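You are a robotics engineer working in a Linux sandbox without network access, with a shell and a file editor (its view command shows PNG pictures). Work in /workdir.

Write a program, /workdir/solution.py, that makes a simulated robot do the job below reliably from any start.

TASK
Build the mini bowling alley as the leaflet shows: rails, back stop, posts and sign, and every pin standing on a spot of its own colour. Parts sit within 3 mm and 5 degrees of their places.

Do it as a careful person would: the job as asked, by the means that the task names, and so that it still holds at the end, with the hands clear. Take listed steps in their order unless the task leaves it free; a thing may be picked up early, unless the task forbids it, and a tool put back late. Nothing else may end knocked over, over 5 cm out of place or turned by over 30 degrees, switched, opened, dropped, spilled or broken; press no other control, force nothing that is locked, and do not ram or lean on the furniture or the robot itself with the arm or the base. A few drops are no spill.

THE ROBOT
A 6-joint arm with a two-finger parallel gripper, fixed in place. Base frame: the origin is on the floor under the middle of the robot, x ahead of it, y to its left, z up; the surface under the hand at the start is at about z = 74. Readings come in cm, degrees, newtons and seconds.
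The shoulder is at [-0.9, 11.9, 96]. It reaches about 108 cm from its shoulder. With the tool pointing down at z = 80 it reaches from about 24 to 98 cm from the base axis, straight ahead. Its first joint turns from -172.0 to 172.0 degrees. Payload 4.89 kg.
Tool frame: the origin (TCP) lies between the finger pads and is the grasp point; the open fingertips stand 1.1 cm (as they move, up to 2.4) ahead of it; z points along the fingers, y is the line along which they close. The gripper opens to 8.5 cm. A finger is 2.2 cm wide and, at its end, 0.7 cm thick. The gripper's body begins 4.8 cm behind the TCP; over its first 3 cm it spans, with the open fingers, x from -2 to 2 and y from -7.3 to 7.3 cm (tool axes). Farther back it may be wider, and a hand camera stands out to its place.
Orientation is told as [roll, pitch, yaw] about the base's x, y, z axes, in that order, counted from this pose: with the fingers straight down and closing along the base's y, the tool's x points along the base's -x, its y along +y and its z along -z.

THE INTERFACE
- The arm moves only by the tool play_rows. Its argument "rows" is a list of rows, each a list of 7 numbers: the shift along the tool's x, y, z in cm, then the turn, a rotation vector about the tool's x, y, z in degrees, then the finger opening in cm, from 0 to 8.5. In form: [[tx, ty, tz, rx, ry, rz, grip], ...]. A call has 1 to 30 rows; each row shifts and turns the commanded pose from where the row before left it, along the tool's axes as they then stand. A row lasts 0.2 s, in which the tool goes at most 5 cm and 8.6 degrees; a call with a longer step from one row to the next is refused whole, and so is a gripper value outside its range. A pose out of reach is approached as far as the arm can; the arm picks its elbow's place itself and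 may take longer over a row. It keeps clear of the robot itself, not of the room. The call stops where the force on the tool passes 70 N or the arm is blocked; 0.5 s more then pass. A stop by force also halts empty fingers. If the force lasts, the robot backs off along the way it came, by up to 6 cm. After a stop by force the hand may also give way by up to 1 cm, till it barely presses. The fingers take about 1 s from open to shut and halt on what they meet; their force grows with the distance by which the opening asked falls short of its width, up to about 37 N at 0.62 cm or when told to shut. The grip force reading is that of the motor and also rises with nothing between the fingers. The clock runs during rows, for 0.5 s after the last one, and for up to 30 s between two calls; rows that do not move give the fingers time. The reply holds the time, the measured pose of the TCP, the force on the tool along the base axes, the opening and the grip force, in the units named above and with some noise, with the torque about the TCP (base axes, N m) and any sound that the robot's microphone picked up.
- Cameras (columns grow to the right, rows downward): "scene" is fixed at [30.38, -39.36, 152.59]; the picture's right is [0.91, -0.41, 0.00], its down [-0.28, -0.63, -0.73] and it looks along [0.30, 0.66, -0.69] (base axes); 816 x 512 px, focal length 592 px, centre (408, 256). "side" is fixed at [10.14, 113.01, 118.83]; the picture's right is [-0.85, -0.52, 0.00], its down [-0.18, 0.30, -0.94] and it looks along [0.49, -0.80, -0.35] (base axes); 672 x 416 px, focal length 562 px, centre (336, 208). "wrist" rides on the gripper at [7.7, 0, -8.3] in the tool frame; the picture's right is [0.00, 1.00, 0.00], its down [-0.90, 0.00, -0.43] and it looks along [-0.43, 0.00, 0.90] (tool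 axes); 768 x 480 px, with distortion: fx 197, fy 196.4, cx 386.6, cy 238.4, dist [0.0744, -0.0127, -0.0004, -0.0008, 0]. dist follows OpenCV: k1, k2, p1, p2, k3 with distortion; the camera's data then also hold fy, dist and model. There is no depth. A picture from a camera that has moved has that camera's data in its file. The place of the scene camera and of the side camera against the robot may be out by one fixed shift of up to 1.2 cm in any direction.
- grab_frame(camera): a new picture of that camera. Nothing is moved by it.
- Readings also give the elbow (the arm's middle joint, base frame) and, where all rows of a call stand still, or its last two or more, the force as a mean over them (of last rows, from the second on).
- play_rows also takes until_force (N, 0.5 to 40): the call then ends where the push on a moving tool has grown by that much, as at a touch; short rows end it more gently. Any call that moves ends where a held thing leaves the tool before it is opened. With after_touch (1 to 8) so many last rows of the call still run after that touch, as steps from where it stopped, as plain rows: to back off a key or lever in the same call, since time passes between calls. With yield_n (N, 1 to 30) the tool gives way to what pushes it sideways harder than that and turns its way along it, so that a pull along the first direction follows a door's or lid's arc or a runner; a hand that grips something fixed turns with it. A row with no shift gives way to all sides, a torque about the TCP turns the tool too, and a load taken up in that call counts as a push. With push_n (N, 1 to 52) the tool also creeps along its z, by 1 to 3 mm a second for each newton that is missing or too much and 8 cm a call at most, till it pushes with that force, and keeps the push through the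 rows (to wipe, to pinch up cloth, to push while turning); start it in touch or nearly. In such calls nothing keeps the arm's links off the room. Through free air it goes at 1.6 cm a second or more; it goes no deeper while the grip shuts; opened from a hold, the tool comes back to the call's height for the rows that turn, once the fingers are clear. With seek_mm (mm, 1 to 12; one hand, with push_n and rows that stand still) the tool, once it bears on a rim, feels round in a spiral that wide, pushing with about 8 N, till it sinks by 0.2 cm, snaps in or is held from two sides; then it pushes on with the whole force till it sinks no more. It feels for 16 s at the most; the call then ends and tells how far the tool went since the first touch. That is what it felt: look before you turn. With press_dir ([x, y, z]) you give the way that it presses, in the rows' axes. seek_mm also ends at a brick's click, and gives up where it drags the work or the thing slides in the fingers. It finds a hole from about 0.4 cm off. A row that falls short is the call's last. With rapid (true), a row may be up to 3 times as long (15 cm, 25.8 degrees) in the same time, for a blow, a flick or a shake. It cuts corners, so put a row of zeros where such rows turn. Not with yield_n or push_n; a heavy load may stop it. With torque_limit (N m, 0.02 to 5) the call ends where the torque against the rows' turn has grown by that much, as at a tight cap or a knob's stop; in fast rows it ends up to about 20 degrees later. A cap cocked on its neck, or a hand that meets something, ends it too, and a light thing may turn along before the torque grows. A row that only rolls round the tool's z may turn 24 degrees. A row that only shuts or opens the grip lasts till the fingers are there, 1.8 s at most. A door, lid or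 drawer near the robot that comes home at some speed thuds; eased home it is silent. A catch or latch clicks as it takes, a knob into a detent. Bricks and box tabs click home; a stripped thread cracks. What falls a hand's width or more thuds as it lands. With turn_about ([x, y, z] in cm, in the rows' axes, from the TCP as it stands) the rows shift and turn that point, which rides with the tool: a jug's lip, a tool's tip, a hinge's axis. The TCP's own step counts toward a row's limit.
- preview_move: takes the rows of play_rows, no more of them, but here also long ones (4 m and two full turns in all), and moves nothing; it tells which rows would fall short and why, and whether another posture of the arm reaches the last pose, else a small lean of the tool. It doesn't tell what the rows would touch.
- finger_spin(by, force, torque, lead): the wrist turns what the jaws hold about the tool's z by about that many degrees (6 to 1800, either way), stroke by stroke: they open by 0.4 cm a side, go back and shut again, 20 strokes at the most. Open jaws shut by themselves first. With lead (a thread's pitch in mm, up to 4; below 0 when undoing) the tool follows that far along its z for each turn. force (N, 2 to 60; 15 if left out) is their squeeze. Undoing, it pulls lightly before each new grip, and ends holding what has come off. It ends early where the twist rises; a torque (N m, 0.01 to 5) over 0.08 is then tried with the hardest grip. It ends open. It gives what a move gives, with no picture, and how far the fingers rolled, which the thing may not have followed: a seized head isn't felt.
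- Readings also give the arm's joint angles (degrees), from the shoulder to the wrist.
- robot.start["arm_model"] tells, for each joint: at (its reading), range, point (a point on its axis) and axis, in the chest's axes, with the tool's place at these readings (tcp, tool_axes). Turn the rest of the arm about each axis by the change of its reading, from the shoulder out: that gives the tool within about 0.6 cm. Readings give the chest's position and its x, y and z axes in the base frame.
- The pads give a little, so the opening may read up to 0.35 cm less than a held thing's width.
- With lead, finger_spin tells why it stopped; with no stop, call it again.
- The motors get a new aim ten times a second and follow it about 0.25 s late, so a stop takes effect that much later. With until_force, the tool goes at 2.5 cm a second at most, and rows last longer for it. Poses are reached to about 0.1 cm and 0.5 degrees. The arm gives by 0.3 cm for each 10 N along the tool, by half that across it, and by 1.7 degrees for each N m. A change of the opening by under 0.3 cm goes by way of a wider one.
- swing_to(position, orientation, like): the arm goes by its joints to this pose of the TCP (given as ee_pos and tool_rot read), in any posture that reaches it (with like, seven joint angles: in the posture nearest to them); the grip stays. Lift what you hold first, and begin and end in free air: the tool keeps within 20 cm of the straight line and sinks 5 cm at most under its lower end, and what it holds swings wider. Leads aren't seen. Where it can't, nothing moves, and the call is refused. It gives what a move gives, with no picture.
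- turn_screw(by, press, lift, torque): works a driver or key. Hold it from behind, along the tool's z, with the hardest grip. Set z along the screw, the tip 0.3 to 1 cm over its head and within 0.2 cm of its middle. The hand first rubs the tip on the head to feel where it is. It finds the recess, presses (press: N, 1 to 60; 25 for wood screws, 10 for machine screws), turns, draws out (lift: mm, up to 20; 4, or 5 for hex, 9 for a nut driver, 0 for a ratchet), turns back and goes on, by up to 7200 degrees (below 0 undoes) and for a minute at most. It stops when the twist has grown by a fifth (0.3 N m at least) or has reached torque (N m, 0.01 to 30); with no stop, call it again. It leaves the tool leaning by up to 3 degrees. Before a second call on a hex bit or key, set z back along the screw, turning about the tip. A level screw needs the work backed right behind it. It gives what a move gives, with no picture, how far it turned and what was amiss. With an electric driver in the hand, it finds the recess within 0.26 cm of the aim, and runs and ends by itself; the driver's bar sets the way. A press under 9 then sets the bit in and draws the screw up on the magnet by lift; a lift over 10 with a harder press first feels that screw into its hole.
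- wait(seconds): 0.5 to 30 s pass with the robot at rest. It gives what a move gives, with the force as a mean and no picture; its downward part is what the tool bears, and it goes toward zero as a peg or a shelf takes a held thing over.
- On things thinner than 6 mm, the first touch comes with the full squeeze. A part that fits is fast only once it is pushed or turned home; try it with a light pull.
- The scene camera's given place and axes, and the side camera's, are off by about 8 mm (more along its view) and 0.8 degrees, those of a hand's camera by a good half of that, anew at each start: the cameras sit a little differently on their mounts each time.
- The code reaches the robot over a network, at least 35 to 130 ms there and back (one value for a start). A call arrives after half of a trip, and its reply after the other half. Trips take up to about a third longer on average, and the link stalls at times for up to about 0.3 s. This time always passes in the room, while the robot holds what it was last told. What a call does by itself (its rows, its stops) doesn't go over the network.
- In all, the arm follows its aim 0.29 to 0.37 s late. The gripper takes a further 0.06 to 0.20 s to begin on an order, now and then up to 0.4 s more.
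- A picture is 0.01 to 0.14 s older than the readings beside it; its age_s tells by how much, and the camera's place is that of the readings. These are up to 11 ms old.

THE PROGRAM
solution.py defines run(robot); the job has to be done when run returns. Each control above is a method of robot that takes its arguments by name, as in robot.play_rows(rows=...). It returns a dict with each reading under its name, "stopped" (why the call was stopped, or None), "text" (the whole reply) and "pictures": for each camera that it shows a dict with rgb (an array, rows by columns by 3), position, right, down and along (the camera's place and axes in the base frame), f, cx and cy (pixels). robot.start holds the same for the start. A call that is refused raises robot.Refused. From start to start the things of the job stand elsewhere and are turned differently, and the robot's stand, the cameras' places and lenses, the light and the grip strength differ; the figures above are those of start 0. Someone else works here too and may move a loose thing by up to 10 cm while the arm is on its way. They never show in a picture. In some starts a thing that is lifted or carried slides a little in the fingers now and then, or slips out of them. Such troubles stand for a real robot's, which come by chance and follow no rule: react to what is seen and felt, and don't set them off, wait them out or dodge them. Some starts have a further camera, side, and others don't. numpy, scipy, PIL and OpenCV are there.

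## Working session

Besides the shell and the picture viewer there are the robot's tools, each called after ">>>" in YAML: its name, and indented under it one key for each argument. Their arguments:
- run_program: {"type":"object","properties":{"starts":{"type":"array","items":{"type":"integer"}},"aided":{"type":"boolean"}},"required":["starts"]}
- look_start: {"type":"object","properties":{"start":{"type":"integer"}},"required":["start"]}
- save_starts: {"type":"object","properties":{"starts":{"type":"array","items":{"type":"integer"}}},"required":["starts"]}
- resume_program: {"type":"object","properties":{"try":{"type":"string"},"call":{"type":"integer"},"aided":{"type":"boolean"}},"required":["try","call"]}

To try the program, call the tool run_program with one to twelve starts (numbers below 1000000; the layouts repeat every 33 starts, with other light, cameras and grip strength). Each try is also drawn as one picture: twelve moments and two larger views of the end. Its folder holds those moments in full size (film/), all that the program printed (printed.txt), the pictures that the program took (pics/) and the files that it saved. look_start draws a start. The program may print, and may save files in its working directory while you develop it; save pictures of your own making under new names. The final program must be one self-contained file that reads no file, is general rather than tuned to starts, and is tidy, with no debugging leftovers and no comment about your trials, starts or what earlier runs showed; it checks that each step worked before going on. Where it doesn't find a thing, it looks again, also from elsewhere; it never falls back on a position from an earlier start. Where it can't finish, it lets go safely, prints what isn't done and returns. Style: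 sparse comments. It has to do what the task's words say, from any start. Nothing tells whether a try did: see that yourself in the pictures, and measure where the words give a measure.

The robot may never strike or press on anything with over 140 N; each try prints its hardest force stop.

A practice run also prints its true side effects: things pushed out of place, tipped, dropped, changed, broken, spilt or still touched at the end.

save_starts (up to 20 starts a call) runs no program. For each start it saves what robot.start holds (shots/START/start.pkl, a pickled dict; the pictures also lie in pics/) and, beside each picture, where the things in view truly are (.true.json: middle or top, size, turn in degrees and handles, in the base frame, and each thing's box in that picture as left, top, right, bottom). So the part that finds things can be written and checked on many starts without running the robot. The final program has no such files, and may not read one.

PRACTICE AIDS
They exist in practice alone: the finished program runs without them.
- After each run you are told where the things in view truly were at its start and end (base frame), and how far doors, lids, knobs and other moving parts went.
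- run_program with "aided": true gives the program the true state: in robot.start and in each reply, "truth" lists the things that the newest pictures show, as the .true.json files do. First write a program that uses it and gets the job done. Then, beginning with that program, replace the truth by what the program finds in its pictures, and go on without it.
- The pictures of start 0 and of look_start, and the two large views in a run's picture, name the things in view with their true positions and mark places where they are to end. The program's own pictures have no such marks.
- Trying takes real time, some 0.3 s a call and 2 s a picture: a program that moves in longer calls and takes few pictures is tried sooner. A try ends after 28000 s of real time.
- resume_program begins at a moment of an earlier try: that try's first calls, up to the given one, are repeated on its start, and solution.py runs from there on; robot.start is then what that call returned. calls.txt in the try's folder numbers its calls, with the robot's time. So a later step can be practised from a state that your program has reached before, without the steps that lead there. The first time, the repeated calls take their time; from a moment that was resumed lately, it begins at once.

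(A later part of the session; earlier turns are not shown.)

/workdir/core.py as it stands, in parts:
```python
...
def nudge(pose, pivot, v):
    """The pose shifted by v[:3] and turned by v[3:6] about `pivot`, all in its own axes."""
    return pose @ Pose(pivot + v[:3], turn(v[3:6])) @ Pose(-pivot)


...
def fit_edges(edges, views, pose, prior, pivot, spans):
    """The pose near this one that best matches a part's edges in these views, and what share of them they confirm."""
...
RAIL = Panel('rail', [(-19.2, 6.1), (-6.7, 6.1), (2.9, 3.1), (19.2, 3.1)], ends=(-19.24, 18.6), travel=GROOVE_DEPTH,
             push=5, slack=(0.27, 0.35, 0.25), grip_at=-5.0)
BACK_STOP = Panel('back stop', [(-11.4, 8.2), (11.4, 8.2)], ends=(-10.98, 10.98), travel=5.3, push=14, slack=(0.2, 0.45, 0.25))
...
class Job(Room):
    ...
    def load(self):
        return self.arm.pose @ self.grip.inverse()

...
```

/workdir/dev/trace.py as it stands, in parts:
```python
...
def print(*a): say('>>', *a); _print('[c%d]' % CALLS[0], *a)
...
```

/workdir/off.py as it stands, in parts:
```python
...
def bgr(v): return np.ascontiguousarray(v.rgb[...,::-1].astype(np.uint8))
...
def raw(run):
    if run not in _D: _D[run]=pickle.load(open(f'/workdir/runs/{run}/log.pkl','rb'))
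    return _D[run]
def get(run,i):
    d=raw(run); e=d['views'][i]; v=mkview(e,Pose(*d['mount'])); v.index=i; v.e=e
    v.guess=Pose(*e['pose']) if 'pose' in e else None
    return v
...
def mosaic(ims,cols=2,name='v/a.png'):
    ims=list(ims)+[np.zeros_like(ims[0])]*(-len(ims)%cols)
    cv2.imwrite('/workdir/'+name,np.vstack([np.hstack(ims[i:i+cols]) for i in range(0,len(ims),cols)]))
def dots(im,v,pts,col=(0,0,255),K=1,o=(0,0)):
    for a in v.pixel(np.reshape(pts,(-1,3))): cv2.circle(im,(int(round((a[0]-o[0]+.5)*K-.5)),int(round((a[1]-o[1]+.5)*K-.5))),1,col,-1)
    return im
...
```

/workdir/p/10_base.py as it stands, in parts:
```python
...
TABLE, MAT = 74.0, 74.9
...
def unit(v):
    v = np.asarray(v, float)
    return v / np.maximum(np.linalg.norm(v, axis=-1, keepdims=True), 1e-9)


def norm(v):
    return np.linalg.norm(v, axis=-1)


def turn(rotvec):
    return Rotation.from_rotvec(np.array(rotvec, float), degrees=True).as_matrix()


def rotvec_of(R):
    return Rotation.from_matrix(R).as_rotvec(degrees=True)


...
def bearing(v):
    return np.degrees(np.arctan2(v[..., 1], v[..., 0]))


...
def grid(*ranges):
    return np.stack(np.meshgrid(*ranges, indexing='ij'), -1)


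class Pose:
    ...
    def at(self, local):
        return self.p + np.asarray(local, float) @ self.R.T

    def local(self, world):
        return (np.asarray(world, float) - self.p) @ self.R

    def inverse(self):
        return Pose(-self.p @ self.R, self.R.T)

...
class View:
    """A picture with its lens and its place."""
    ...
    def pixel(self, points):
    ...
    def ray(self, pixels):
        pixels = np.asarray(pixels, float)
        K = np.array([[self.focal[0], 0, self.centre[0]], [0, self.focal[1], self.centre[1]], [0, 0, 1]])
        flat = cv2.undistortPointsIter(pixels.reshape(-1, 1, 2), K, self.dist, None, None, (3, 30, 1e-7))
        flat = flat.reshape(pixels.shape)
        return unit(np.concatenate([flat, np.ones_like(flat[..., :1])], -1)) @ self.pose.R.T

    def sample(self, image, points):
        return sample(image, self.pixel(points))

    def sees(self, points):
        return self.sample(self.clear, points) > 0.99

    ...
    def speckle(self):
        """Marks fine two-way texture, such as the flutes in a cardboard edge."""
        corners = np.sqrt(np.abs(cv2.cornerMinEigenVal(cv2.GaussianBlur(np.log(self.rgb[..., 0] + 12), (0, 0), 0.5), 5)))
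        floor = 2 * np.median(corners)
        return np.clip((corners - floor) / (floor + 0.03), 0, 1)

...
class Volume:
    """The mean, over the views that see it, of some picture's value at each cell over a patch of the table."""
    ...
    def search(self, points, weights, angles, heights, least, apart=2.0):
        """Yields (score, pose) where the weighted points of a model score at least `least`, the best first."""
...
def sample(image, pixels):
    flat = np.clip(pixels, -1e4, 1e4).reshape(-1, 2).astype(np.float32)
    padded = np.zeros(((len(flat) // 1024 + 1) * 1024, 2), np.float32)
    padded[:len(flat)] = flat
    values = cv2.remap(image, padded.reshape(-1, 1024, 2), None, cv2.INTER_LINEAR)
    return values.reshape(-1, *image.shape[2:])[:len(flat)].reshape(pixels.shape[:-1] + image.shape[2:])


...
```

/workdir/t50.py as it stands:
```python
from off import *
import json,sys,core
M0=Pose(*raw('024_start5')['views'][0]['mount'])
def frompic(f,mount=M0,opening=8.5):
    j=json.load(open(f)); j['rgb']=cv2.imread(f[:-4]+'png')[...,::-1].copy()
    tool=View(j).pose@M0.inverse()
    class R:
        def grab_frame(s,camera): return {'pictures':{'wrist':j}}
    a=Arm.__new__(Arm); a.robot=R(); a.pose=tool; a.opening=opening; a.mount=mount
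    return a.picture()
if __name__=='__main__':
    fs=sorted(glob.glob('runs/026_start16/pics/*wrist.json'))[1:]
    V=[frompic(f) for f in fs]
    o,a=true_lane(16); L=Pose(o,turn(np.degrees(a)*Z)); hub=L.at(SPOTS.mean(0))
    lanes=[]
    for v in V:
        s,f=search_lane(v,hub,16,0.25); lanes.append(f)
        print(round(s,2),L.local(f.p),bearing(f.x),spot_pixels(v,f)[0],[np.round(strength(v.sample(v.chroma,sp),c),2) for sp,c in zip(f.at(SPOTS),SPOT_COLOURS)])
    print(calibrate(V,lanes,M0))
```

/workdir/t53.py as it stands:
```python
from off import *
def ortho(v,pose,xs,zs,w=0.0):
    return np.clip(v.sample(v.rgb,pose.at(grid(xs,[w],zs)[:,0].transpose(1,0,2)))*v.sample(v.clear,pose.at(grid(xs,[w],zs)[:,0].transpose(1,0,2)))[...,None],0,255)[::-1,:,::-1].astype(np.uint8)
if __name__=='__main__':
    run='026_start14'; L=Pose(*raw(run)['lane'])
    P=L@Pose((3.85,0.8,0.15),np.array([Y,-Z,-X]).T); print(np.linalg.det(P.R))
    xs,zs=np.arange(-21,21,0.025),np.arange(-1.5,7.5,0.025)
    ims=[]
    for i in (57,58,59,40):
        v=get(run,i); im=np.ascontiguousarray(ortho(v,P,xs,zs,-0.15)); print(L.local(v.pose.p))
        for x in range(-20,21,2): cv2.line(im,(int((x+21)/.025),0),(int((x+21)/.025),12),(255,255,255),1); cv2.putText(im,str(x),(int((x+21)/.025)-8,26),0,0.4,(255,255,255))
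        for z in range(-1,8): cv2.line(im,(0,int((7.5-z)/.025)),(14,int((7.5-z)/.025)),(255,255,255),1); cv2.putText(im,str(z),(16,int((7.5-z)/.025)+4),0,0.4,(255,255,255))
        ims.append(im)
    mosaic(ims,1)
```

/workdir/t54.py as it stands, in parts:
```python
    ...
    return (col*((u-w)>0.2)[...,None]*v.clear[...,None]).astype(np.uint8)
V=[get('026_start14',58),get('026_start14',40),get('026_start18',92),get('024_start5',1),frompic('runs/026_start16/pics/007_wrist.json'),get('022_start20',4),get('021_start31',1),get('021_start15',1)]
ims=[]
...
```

View /workdir/v/a.png

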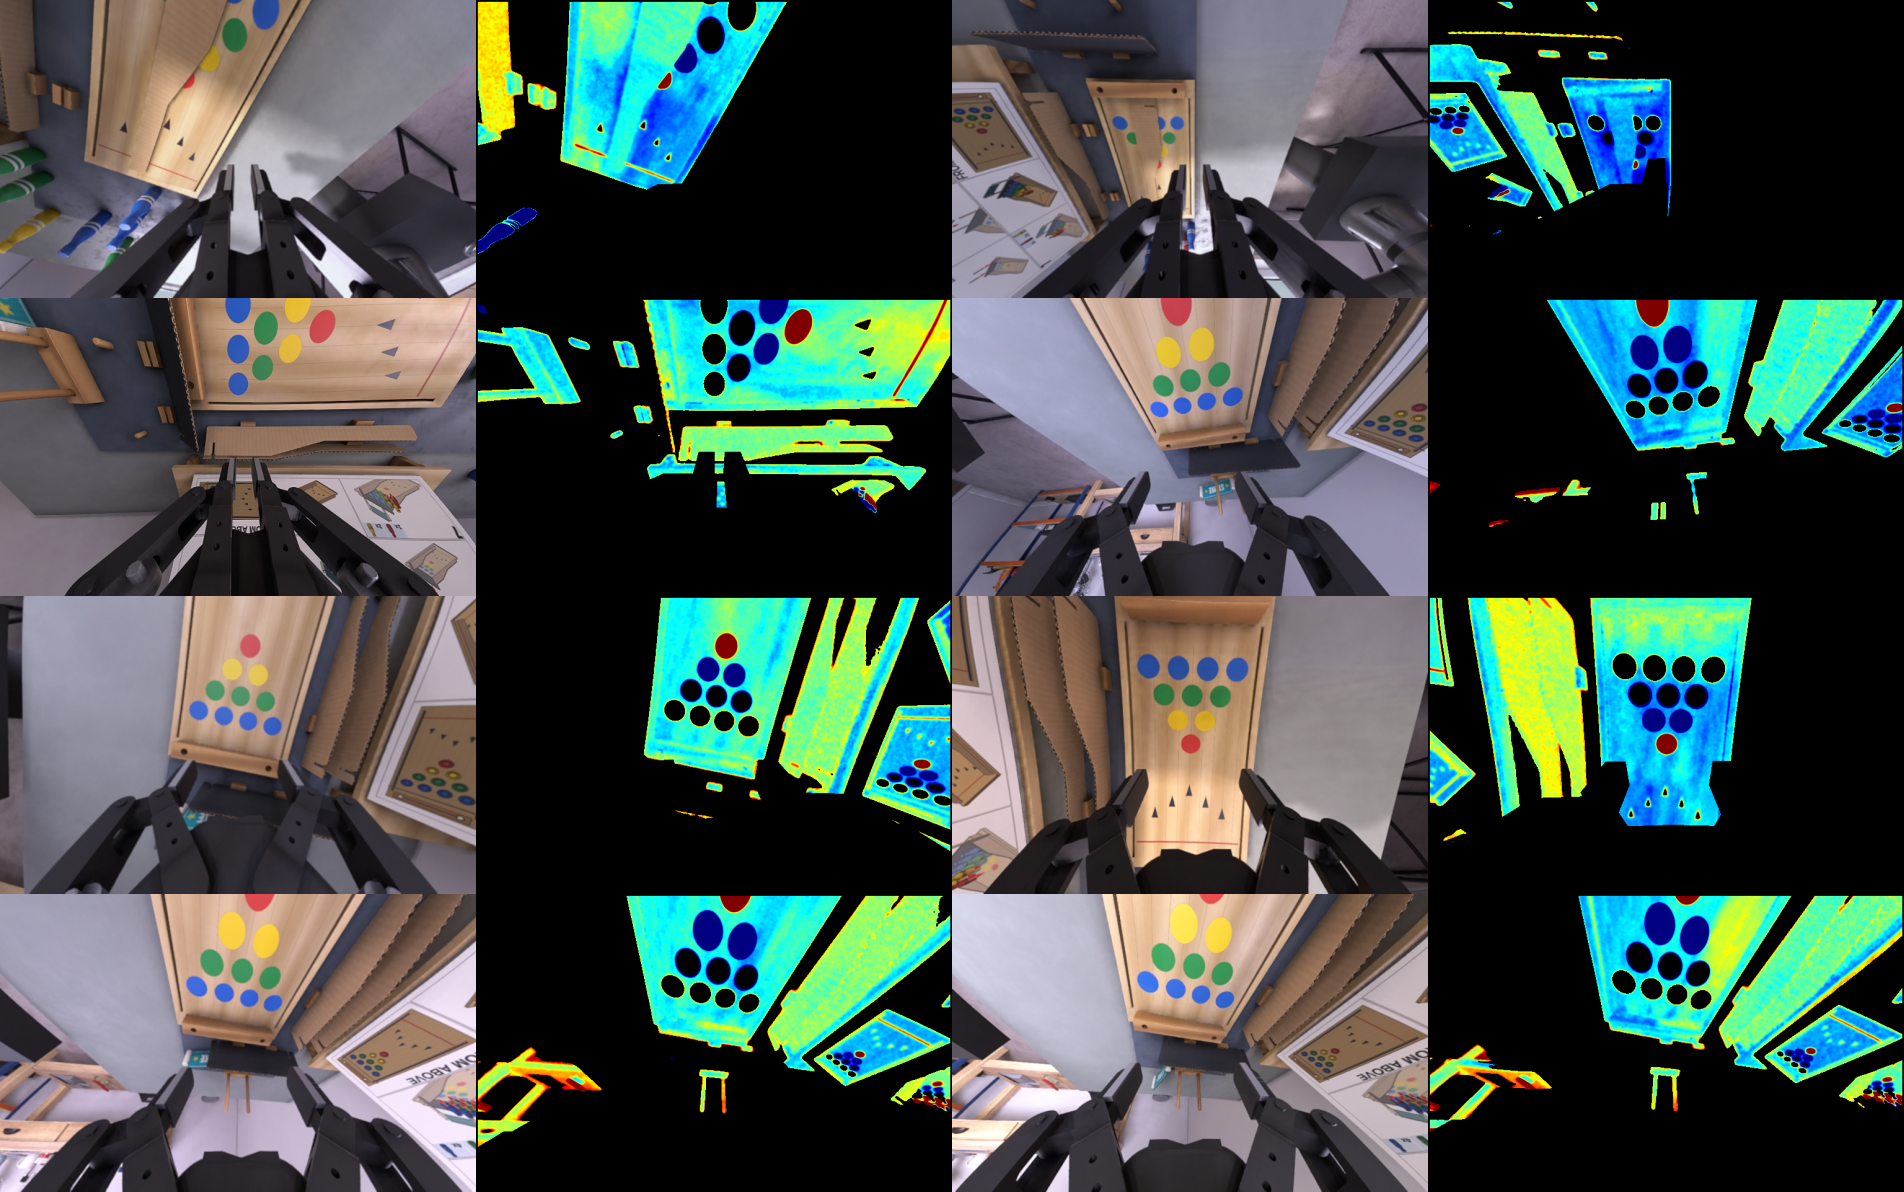

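```bash
cd /workdir && cp -r p p_bak_ctx9 && cat > t55.py <<'E'
from t53 import *
run='026_start18'; L=Pose(*raw(run)['lane'])
P=L@Pose((7.55,-26.54,-1.1))
xs,zs=np.arange(-13,13,0.025),np.arange(-1.5,9.5,0.025)
ims=[]
V,_,_=load(run,idx=range(0,30))
V=sorted([v for v in V if v.sees(P.at([[-11,0,0],[11,0,0],[11,0,8],[-11,0,8]])).all()],key=lambda v:-abs(unit(P.local(v.pose.p))[1])/norm(P.local(v.pose.p)))
def ticks(im):
    for x in range(-12,13,2): cv2.line(im,(int((x+13)/.025),0),(int((x+13)/.025),12),(255,255,255),1); cv2.putText(im,str(x),(int((x+13)/.025)-8,26),0,0.4,(255,255,255))
    for z in range(-1,9): cv2.line(im,(0,int((9.5-z)/.025)),(14,int((9.5-z)/.025)),(255,255,255),1); cv2.putText(im,str(z),(16,int((9.5-z)/.025)+4),0,0.4,(255,255,255))
    return im
g=lambda im:np.ascontiguousarray((255*(im/255.)**0.5).astype(np.uint8))
for v in V[:2]: ims.append(ticks(g(ortho(v,P,xs,zs))))
Q=L@Pose((6.2,-22.6,1.8),turn(-41*X))@Pose(-4.1*Z)
for i in (93,94): ims.append(ticks(g(ortho(get(run,i),Q,xs,zs))))
mosaic(ims,2)
E
python t55.py
```

```text
(no output)
```

View /workdir/v/a.png

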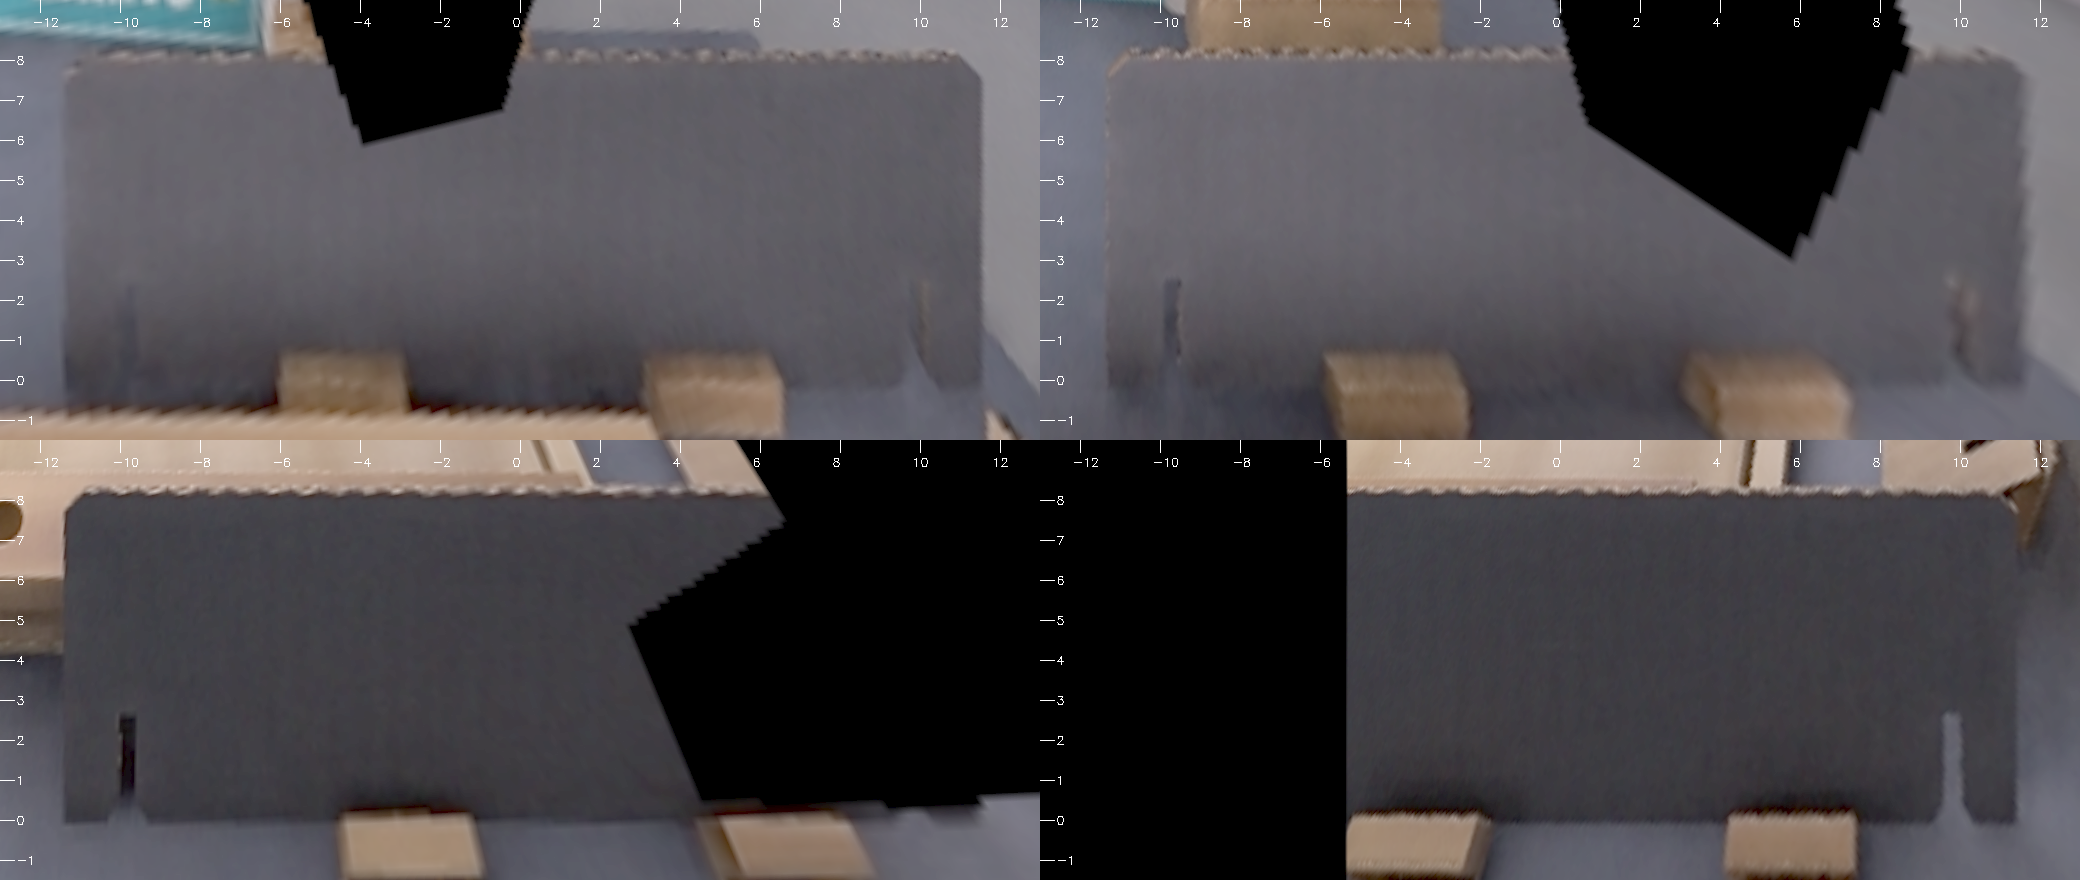

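```bash
cd /workdir && cat > t56.py <<'E'
from t50 import *
def tones(rgb):
    r, g, b = np.moveaxis(np.log(rgb + 12), -1, 0)
    return np.stack([(r + g + b) / 3, r - b, 2 * (r + b - 2 * g)], -1)

def lines(view, direction):
    """Marks edges that run along this direction in space, however faint."""
    smooth = cv2.GaussianBlur(tones(view.rgb), (0, 0), 1.0)
    slopes = np.gradient(smooth, axis=(1, 0))
    rays = view.ray(grid(*(np.linspace(0, n - 1, 25) for n in view.clear.shape))[..., ::-1])
    run = cv2.resize(unit(view.pixel(view.pose.p + rays + 1e-3 * direction) - view.pixel(view.pose.p + rays)).astype(np.float32), view.clear.shape[::-1])
    along = cv2.GaussianBlur(((slopes[0] * run[..., :1] + slopes[1] * run[..., 1:]) ** 2).sum(-1), (0, 0), 1.0)
    total = cv2.GaussianBlur((slopes[0] ** 2 + slopes[1] ** 2).sum(-1), (0, 0), 1.0)
    return (total - 2 * along) / (total + 6 * np.median(total))
if __name__=='__main__':
    V=[get('026_start14',58),get('026_start14',40),get('026_start18',92),get('026_start18',40),frompic('runs/026_start16/pics/007_wrist.json'),get('026_start14',59)]
    ims=[]
    for v in V:
        t=time.time(); e=lines(v,Y); print(time.time()-t)
        ims+=[cv2.resize(a,None,fx=.62,fy=.62,interpolation=cv2.INTER_AREA) for a in (bgr(v),np.repeat((np.clip(e*v.clear,0,1)*255).astype(np.uint8)[...,None],3,2))]
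    mosaic(ims,4)
E
python t56.py
```

```text
0.31070446968078613
0.1234586238861084
0.07960247993469238
0.08186721801757812
0.0794527530670166
0.11139416694641113
```

View /workdir/v/a.png

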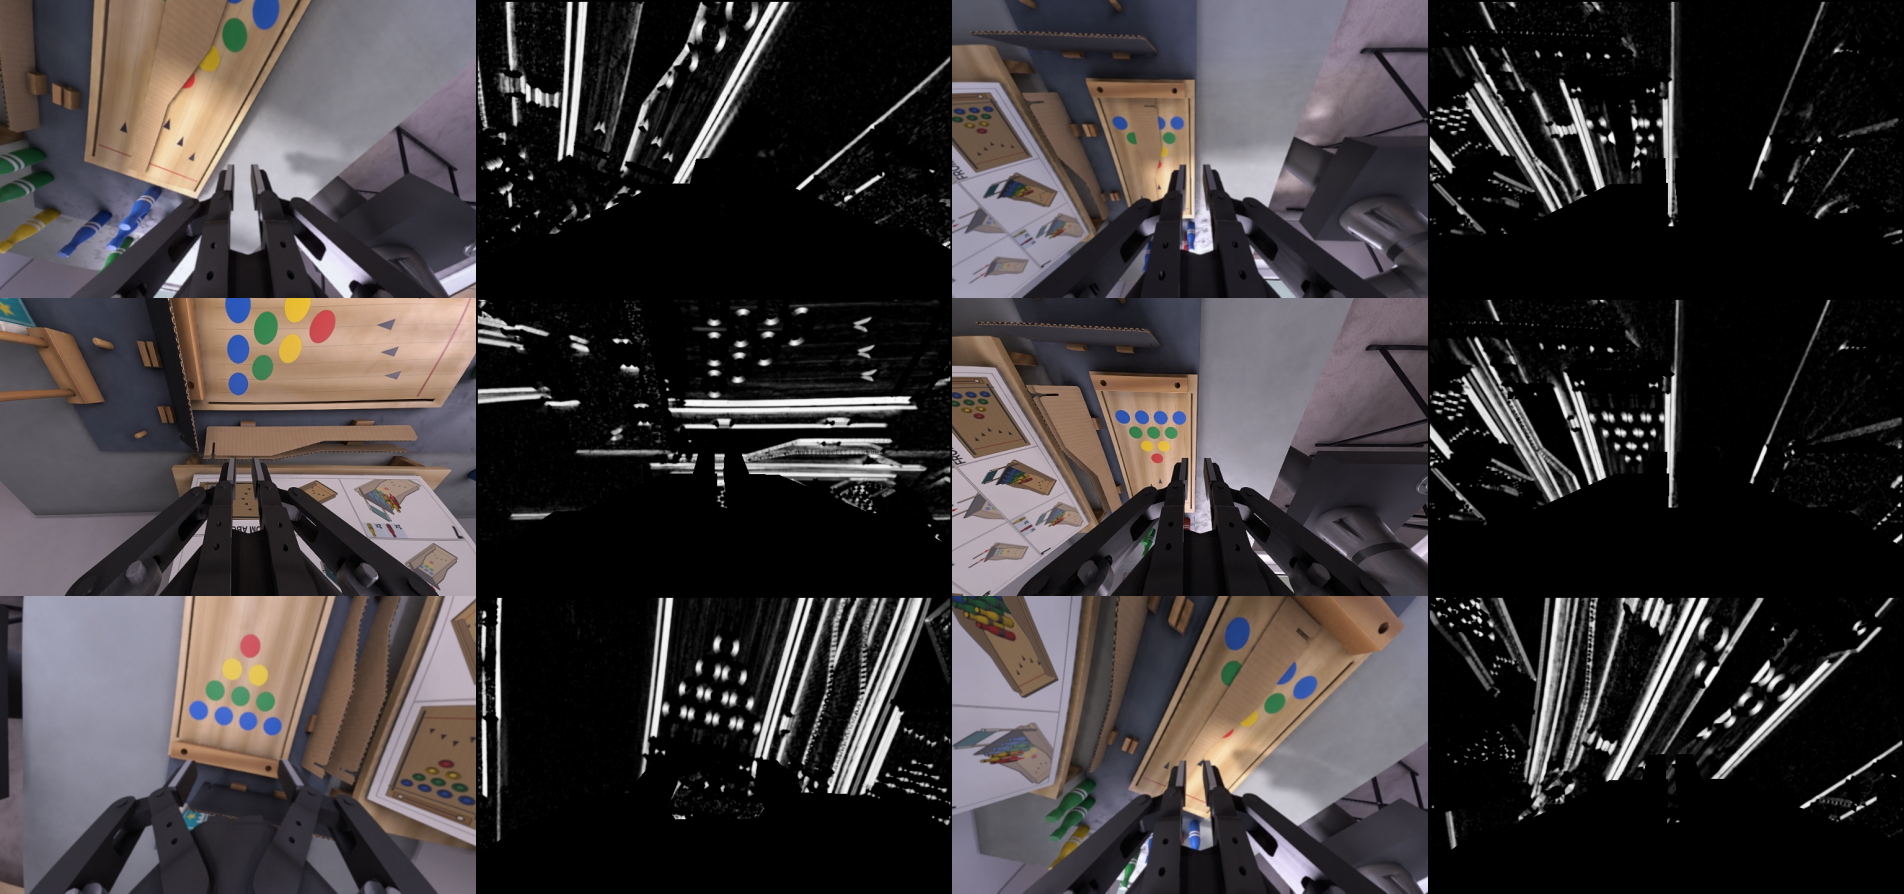

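```bash
cd /workdir && cat > t57.py <<'E'
from t56 import *
def outline(kind):
    """Stretches of the outline and the slots, as their middles and their runs."""
    slots = {RAIL: [[(-17.6, 3.6), (-17.6, 5.7)]], BACK_STOP: [[(x, 0.4), (x, 2.5)] for x in (-9.8, 9.8)]}[kind]
    corners = np.r_[kind.top_line, [(kind.half, 0), (-kind.half, 0)], kind.top_line[:1]]
    out = []
    for a, b in [*zip(corners, corners[1:]), *np.array(slots)]:
        n = max(round(norm(b - a) / 2.6), 1)
        out += [(a + (b - a) * (i + 0.5) / n, unit(b - a) * 2.3) for i in range(n)]
    return np.insert(np.array(out), 1, 0, axis=-1).transpose(1, 0, 2)
def edges_of(kind):
    middles, runs = outline(kind)
    def edges(view, pose, span):
        eye = pose.local(view.pose.p)
        normals = unit(np.cross(runs, middles - eye)) * np.sign(eye[1])
        t = np.arange(-span - 0.3, span + 0.31, 0.06)
        pixels = view.pixel(pose.at(middles[:, None, None] + normals[:, None, None] * t[:, None, None] + runs[:, None, None] * np.linspace(-0.5, 0.5, 13)[:-1, None]))
        profile = tones(sample(view.rgb, pixels)).mean(2)
        slope = uniform_filter1d(norm(np.gradient(profile, axis=1)), 5, axis=1)
        top = np.argmax(np.minimum(slope, CAP) * np.exp(-(t / (span + 0.2)) ** 2) + 1e-2 * slope, 1)
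        weight = slope ** 2 * (np.abs(t - t[top, None]) < 0.26)
        peak = slope[np.arange(len(top)), top]
        clean = (peak > FLOOR + 1.5 * np.percentile(slope, 20, axis=1))
        seen = (sample(view.clear, pixels).min((1, 2)) > 0.99) & (np.abs(unit(middles - eye)[:, 1]) > 0.2)
        return middles[seen], normals[seen], (weight @ t / (weight.sum(1)+1e-12))[seen], clean[seen]
    return edges
CAP,FLOOR=0.05,0.004
def fit(kind,views,pose,spans=(0.8,0.5,0.35,0.35)):
    return fit_edges(edges_of(kind),views,pose,(1,1,1,15,3,3),kind.top(0.0)/2,spans)
def seeing(views,kind,pose,n=8):
    pts=pose.at(outline(kind)[0])
    return sorted(views,key=lambda v:-(v.sees(pts)*np.minimum(np.abs(unit(pose.local(v.pose.p)-outline(kind)[0])[:,1]),0.5)/norm(pts-v.pose.p)).sum())[:n]
def rolled(kind,L,c,yaw,roll): 
    return L@Pose(c,turn(yaw*Z)@turn(roll*X))@Pose(-kind.top_line[:,1].max()/2*Z)
def show(kind,views,pose,name='v/a.png'):
    ims=[]
    for v in views:
        im=bgr(v); m,r=outline(kind); dots(im,v,pose.at(m[:,None]+r[:,None]*np.array([-.3,.3])[:,None])); ims.append(im)
    mosaic(ims,2,name)
def case(run,idx):
    V,L,_=load(run,idx=idx); return V,L
def desc(kind,L,pose):
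    q=L.inverse()@pose; yaw=bearing(q.x); r=rotvec_of(turn(yaw*Z).T@q.R)
    return 'c%s yaw %.1f roll %.1f pitch %.1f'%(q.at(kind.top_line[:,1].max()/2*Z),yaw,r[0],np.degrees(np.arcsin(q.x[2])))
CASES=[('026_start14',range(73,97),RAIL,(0.8,0.8,0.15),90,-90),('026_start14',range(73,97),RAIL,(10.6,0.5,1.1),90,-37),('026_start14',range(73,97),BACK_STOP,(7.6,-26.5,3.0),0,0),
       ('026_start18',range(68,92),RAIL,(16.4,0.1,1.9),90,43),('026_start18',range(68,92),RAIL,(18.7,0,1.9),90,0),('026_start18',range(68,92),BACK_STOP,(6.2,-22.6,1.8),0,-41)]
if __name__=='__main__':
    rng=np.random.default_rng(0); last=None
    for run,idx,kind,c,yaw,roll in CASES:
        if run!=last: V,L=case(run,idx); last=run
        P=rolled(kind,L,c,yaw,roll); vs=seeing(V,kind,P); print(run,kind.name,c,roll)
        for k in range(4):
            t=time.time(); Q,s=fit(kind,vs,nudge(P,3*Z,rng.normal(size=6)*[.5,.25,.25,6,.7,.7]*(k>0))); print('  ',desc(kind,L,Q),'%.2f'%s,'%.2fs'%(time.time()-t))
E
python t57.py
```

```text
026_start14 rail (0.8, 0.8, 0.15) -90
   c[0.8  0.73 0.28] yaw 89.7 roll -92.0 pitch -0.0 0.85 0.20s
   c[0.8  0.74 0.28] yaw 89.7 roll -92.0 pitch -0.0 0.86 0.20s
   c[0.79 0.67 0.3 ] yaw 89.7 roll -91.7 pitch 0.0 0.85 0.19s
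   c[0.8  0.73 0.28] yaw 89.7 roll -91.9 pitch -0.0 0.86 0.20s
026_start14 rail (10.6, 0.5, 1.1) -37
   c[10.6   0.44  1.11] yaw 89.9 roll -39.8 pitch -0.2 0.90 0.19s
   c[10.59  0.44  1.13] yaw 89.9 roll -39.7 pitch -0.1 0.90 0.18s
   c[10.57  0.41  1.26] yaw 90.1 roll -39.8 pitch 0.4 0.85 0.16s
   c[10.59  0.47  1.09] yaw 89.9 roll -40.3 pitch -0.1 0.90 0.17s
026_start14 back stop (7.6, -26.5, 3.0) 0
   c[  7.65 -26.53   2.79] yaw 0.3 roll 0.9 pitch -0.4 0.81 0.14s
   c[  7.63 -26.51   2.75] yaw 0.2 roll 1.0 pitch -0.1 0.81 0.14s
   c[  7.65 -26.55   2.91] yaw 0.5 roll 0.6 pitch -1.4 0.80 0.14s
   c[  7.71 -26.54   3.13] yaw 0.6 roll -0.4 pitch -2.8 0.77 0.14s
026_start18 rail (16.4, 0.1, 1.9) 43
   c[16.32  0.06  1.96] yaw 89.9 roll 43.9 pitch -0.0 1.00 0.13s
   c[16.32  0.06  1.96] yaw 89.9 roll 43.9 pitch 0.0 1.00 0.14s
   c[16.32  0.06  1.96] yaw 89.9 roll 43.9 pitch -0.0 1.00 0.15s
   c[16.32  0.06  1.96] yaw 89.9 roll 43.9 pitch 0.0 1.00 0.13s
026_start18 rail (18.7, 0, 1.9) 0
   c[18.59 -0.06  2.02] yaw 90.1 roll 0.5 pitch 0.3 0.58 0.10s
   c[18.46 -0.24  2.57] yaw 93.6 roll -10.7 pitch 2.5 0.43 0.13s
   c[18.54 -0.13  2.07] yaw 90.1 roll 0.3 pitch 0.3 0.57 0.11s
   c[18.17 -0.26  3.03] yaw 93.5 roll -9.8 pitch 0.9 0.41 0.12s
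026_start18 back stop (6.2, -22.6, 1.8) -41
   c[  6.16 -22.67   1.8 ] yaw 0.0 roll -41.3 pitch 0.2 0.98 0.12s
   c[  6.17 -22.67   1.78] yaw 0.0 roll -41.3 pitch 0.2 0.98 0.13s
   c[  6.17 -22.67   1.79] yaw 0.0 roll -41.3 pitch 0.2 0.98 0.11s
   c[  4.56 -22.67   1.8 ] yaw 0.1 roll -42.1 pitch 0.2 0.78 0.09s
```

```bash
cd /workdir && cat > t58.py <<'E'
from t57 import *
PATCH=(60,84)
def guesses(kind,V,L,speckle,yaw):
    frame=L@Pose(R=turn(yaw*Z))
    H=kind.top_line[:,1].max()
    s=np.linspace(0.5-kind.half,kind.half-0.5,16); on=kind.top(s)
    ends=kind.top(np.outer([-1,1],kind.half+np.array([0.9,1.8])).ravel())
    flips=(0,180) if kind is RAIL else (0,)
    angles=np.add.outer(flips,np.arange(-12,12.1,24/kind.half)).ravel()
    for roll in (-60,-45,-30,-15,0,15,30,45,60):
        model=Pose(R=turn(roll*X)); p=model.at(on)
        pts=np.r_[p,p[::3]+1.4*Y,p[1::3]-1.4*Y,model.at(ends)]; w=np.r_[np.full(16,1/16),np.full(11,-.7/11),np.full(4,-1/16)]
        for sc,pose in itertools.islice(speckle.search(pts,w,angles+yaw,TABLE+np.arange(0,3.7,0.4),0.2),3): yield 'S',sc,pose@model
    vol=Volume(V,lambda v:np.maximum(lines(v,frame.x),0),L,PATCH)
    on=np.r_[on,on*[1,1,0]]; inside=np.r_[kind.top(s[::2])*[1,1,.3],kind.top(s[1::2])*[1,1,.7]]
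    pts=np.r_[on,inside,ends,ends*[1,1,0]]; w=np.r_[np.full(32,1/32),np.full(16,-1/16),np.full(8,-1/40)]
    for roll in (-90,-76,76,90):
        model=Pose(R=turn(roll*X))
        for hs in ([74.2,75.1],[76.0,76.4,76.8]):
            for sc,pose in itertools.islice(vol.search(model.at(pts),w,angles+yaw,hs,0.05),3): yield 'L',sc,pose@model
if __name__=='__main__':
  for run,idx in (('026_start14',range(73,97)),('026_start14',range(33,57)),('026_start18',range(68,92))):
    V,L=case(run,idx); speckle=Volume(V,View.speckle,L,PATCH)
    for kind,yaw in ((RAIL,90),(BACK_STOP,0)):
        t=time.time(); G=list(guesses(kind,V,L,speckle,yaw)); t1=time.time()
        R=[(*fit(kind,seeing(V,kind,p,6),p),tag,sc,p) for tag,sc,p in G]
        print(run,kind.name,len(G),'%.0fs %.0fs'%(t1-t,time.time()-t1))
        for Q,s,tag,sc,p in sorted(R,key=lambda r:-r[1])[:9]: print('   %.2f'%s,desc(kind,L,Q),'<-',tag,'%.2f'%sc,desc(kind,L,p)[:-10])
E
python t58.py
```

```text
026_start14 rail 51 8s 8s
   0.90 c[10.6   0.4   1.15] yaw 89.9 roll -39.6 pitch -0.1 <- S 0.59 c[11.04  0.38  1.07] yaw 90.5 roll -45.0
   0.89 c[10.59  0.43  1.51] yaw 90.0 roll -38.9 pitch -0.0 <- S 0.64 c[10.48  0.42  1.16] yaw 89.2 roll -30.0
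   0.86 c[0.8  0.79 0.29] yaw 89.7 roll -92.1 pitch 0.1 <- L 0.40 c[0.95 2.37 0.12] yaw 90.5 roll -90.0
   0.85 c[0.8  0.78 0.29] yaw 89.7 roll -92.0 pitch 0.1 <- L 0.35 c[1.04 2.37 0.45] yaw 90.5 roll -76.0
   0.83 c[0.8  0.81 0.29] yaw 89.7 roll -92.0 pitch 0.1 <- L 0.30 c[ 1.04  2.37 -0.45] yaw 90.5 roll -76.0
   0.82 c[10.59  2.2   1.9 ] yaw 90.1 roll -38.4 pitch 1.4 <- S 0.52 c[10.88  3.62  0.36] yaw 89.2 roll -30.0
   0.77 c[10.59  1.8   1.07] yaw 90.3 roll -42.3 pitch 0.3 <- S 0.49 c[10.96  2.26  1.64] yaw 93.0 roll -60.0
   0.76 c[10.54  0.38  1.2 ] yaw 90.5 roll -41.6 pitch 0.7 <- S 0.56 c[10.96 -0.14  1.64] yaw 93.0 roll -60.0
   0.76 c[10.57 -1.46  1.1 ] yaw 90.0 roll -40.7 pitch 0.1 <- S 0.52 c[10.64 -2.42  1.47] yaw 90.5 roll -45.0
026_start14 back stop 51 4s 6s
   0.81 c[  7.65 -26.53   2.78] yaw 0.3 roll 0.9 pitch -0.4 <- S 0.94 c[  7.6  -26.4    2.62] yaw 0.6 roll 0.0
   0.68 c[  0.12 -18.18  -0.1 ] yaw 0.2 roll 87.2 pitch 0.9 <- L 0.24 c[  0.84 -18.38  -1.09] yaw 0.6 roll 76.0
   0.67 c[  0.31 -18.2    0.22] yaw 0.1 roll -87.1 pitch 0.9 <- L 0.25 c[  1.16 -18.42   0.71] yaw 0.6 roll -76.0
   0.66 c[  7.71 -26.06   1.95] yaw 0.1 roll 1.9 pitch -0.1 <- S 0.92 c[  7.61 -25.46   2.88] yaw 0.6 roll 15.0
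   0.61 c[  8.09 -24.34   3.7 ] yaw 0.2 roll 32.6 pitch -0.1 <- S 0.93 c[  7.62 -24.45   3.27] yaw 0.6 roll 30.0
   0.61 c[  4.63 -23.96   6.08] yaw 0.1 roll 40.0 pitch 0.2 <- S 0.75 c[  5.13 -23.7    4.21] yaw -1.5 roll 45.0
   0.60 c[  5.24 -24.36   3.7 ] yaw 0.3 roll 32.2 pitch 1.0 <- S 0.80 c[  5.62 -24.85   4.07] yaw 0.6 roll 30.0
   0.57 c[  7.68 -26.56   1.78] yaw 0.7 roll -7.8 pitch -1.0 <- S 0.91 c[  7.59 -27.74   2.88] yaw 0.6 roll -15.0
   0.55 c[  7.92 -23.96   5.83] yaw 0.2 roll 40.8 pitch -1.4 <- S 0.92 c[  7.63 -23.7    4.21] yaw 0.6 roll 45.0
026_start14 rail 51 6s 6s
   0.95 c[18.57  0.11  1.85] yaw 89.9 roll 0.6 pitch 0.1 <- S 0.63 c[19.21 -0.02  1.86] yaw 91.8 roll -15.0
   0.95 c[18.61  0.07  1.82] yaw 90.0 roll 0.8 pitch 0.3 <- S 0.64 c[19.2  -0.    1.57] yaw 90.5 roll 0.0
   0.95 c[18.61  0.07  1.82] yaw 90.0 roll 0.9 pitch 0.3 <- S 0.57 c[18.39 -0.03  1.86] yaw 88.0 roll 15.0
   0.94 c[18.58  0.05  1.82] yaw 89.9 roll 1.7 pitch 0.3 <- S 0.52 c[17.92 -0.05  1.96] yaw 88.0 roll 30.0
   0.80 c[0.83 0.83 0.22] yaw 89.8 roll -91.2 pitch 0.2 <- L 0.32 c[1.04 2.37 0.45] yaw 90.5 roll -76.0
   0.68 c[0.84 2.17 0.25] yaw 89.8 roll -91.2 pitch 0.3 <- L 0.40 c[0.95 2.37 0.12] yaw 90.5 roll -90.0
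   0.66 c[18.74  0.15  1.81] yaw 90.6 roll -5.6 pitch -0.3 <- S 0.37 c[19.68  0.29  1.56] yaw 94.2 roll -30.0
   0.63 c[ 6.97  0.66 -0.03] yaw 89.8 roll -86.2 pitch -0.0 <- L 0.36 c[ 7.35  0.77 -1.18] yaw 90.5 roll -90.0
   0.63 c[-6.55  0.8  -0.15] yaw 89.9 roll 89.4 pitch -0.1 <- L 0.39 c[-6.64  0.83 -0.45] yaw 90.5 roll 76.0
026_start14 back stop 51 3s 4s
   0.87 c[  7.63 -26.52   2.75] yaw 0.2 roll 0.7 pitch -0.0 <- S 0.92 c[  7.6  -26.4    2.62] yaw 0.6 roll 0.0
   0.69 c[  8.32 -24.27   3.27] yaw 0.2 roll 33.5 pitch -0.7 <- S 0.89 c[  7.62 -24.45   3.27] yaw 0.6 roll 30.0
   0.67 c[  5.51 -28.41   5.12] yaw 0.6 roll 3.6 pitch -0.3 <- S 0.39 c[  4.4  -29.2    5.02] yaw 0.6 roll 0.0
   0.63 c[  5.81 -24.27   3.45] yaw -0.1 roll 33.3 pitch -0.9 <- S 0.69 c[  5.22 -24.45   3.67] yaw 0.6 roll 30.0
   0.63 c[ 0.01 18.12 -0.26] yaw 0.1 roll -86.7 pitch 0.1 <- L 0.31 c[ 0.35 18.1  -1.18] yaw 0.6 roll -90.0
   0.63 c[-0.02 18.11 -0.23] yaw 0.1 roll -87.1 pitch 0.0 <- L 0.36 c[-0.45 17.7   0.12] yaw 0.6 roll -90.0
   0.63 c[ 0.01 18.11 -0.27] yaw 0.1 roll -86.5 pitch 0.1 <- L 0.35 c[ 0.36 17.98 -1.09] yaw 0.6 roll -76.0
   0.62 c[  6.8  -27.09   2.77] yaw 0.8 roll -5.8 pitch -1.7 <- S 0.68 c[  5.23 -27.74   2.88] yaw -1.5 roll -15.0
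   0.62 c[  7.29 -27.07   2.72] yaw 0.5 roll -6.7 pitch -1.0 <- S 0.86 c[  7.63 -27.74   2.88] yaw -1.5 roll -15.0
026_start18 rail 51 5s 5s
   1.00 c[16.31  0.06  1.97] yaw 90.0 roll 44.1 pitch 0.1 <- L 0.43 c[17.76 -0.04 -0.48] yaw 89.2 roll 76.0
   1.00 c[16.32  0.06  1.94] yaw 89.9 roll 43.9 pitch -0.0 <- L 0.63 c[16.96  0.03  1.22] yaw 90.5 roll 76.0
   1.00 c[16.34  0.04  1.92] yaw 89.9 roll 44.4 pitch 0.0 <- L 0.53 c[17.05  0.03  0.08] yaw 90.5 roll 90.0
   0.99 c[16.35  0.03  1.93] yaw 90.0 roll 45.2 pitch 0.1 <- L 0.41 c[17.85 -0.11 -1.22] yaw 88.0 roll 90.0
   0.82 c[20.6  -2.03  1.12] yaw -92.5 roll 50.8 pitch 4.9 <- S 0.50 c[20.64 -0.42  0.23] yaw -89.5 roll 45.0
   0.73 c[16.32  4.14  1.97] yaw 89.9 roll 44.0 pitch -0.0 <- S 0.44 c[16.79  3.26  2.22] yaw 94.2 roll 15.0
   0.69 c[13.98  0.12  0.55] yaw -89.8 roll -76.9 pitch -0.9 <- L 0.38 c[14.56  0.76 -0.48] yaw -90.8 roll -76.0
   0.68 c[13.96  0.11  0.62] yaw -89.8 roll -76.1 pitch -0.7 <- L 0.45 c[14.16  0.76  0.42] yaw -90.8 roll -76.0
   0.67 c[18.56 -0.1   2.  ] yaw 89.9 roll 1.5 pitch 0.3 <- S 0.73 c[18.39 -0.03  2.22] yaw 88.0 roll 15.0
026_start18 back stop 51 3s 4s
   0.98 c[  6.17 -22.66   1.77] yaw 0.0 roll -41.0 pitch 0.1 <- S 0.80 c[  6.38 -21.95   1.23] yaw 0.6 roll -30.0
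   0.97 c[  6.16 -22.67   1.8 ] yaw 0.0 roll -41.2 pitch 0.2 <- S 0.79 c[  6.37 -22.7    2.18] yaw 0.6 roll -45.0
   0.72 c[  7.92 -22.66   1.76] yaw 0.1 roll -40.8 pitch 0.1 <- S 0.69 c[  9.18 -21.95   1.23] yaw 0.6 roll -30.0
   0.67 c[  1.57 -22.67   1.77] yaw 0.1 roll -42.1 pitch 0.3 <- S 0.64 c[  1.86 -22.7    2.18] yaw 2.7 roll -45.0
   0.65 c[  1.4  -22.65   1.72] yaw 0.3 roll -41.7 pitch -0.3 <- S 0.70 c[  1.5  -21.95   1.23] yaw 2.7 roll -30.0
   0.65 c[  4.72 -21.12   5.23] yaw 0.2 roll 1.5 pitch -0.6 <- S 0.49 c[  4.4  -21.2    4.98] yaw 0.6 roll 0.0
   0.63 c[  9.58 -22.64   1.69] yaw 0.3 roll -42.0 pitch -0.8 <- S 0.69 c[  9.46 -22.7    2.18] yaw 2.7 roll -45.0
   0.59 c[  2.84 -15.09   0.46] yaw 0.2 roll -101.3 pitch -1.4 <- L 0.34 c[  3.15 -14.7   -0.32] yaw 0.6 roll -90.0
   0.58 c[  5.65 -19.68   0.75] yaw -0.0 roll 4.2 pitch -0.2 <- S 0.51 c[  5.61 -19.06   1.64] yaw 0.6 roll 15.0
```

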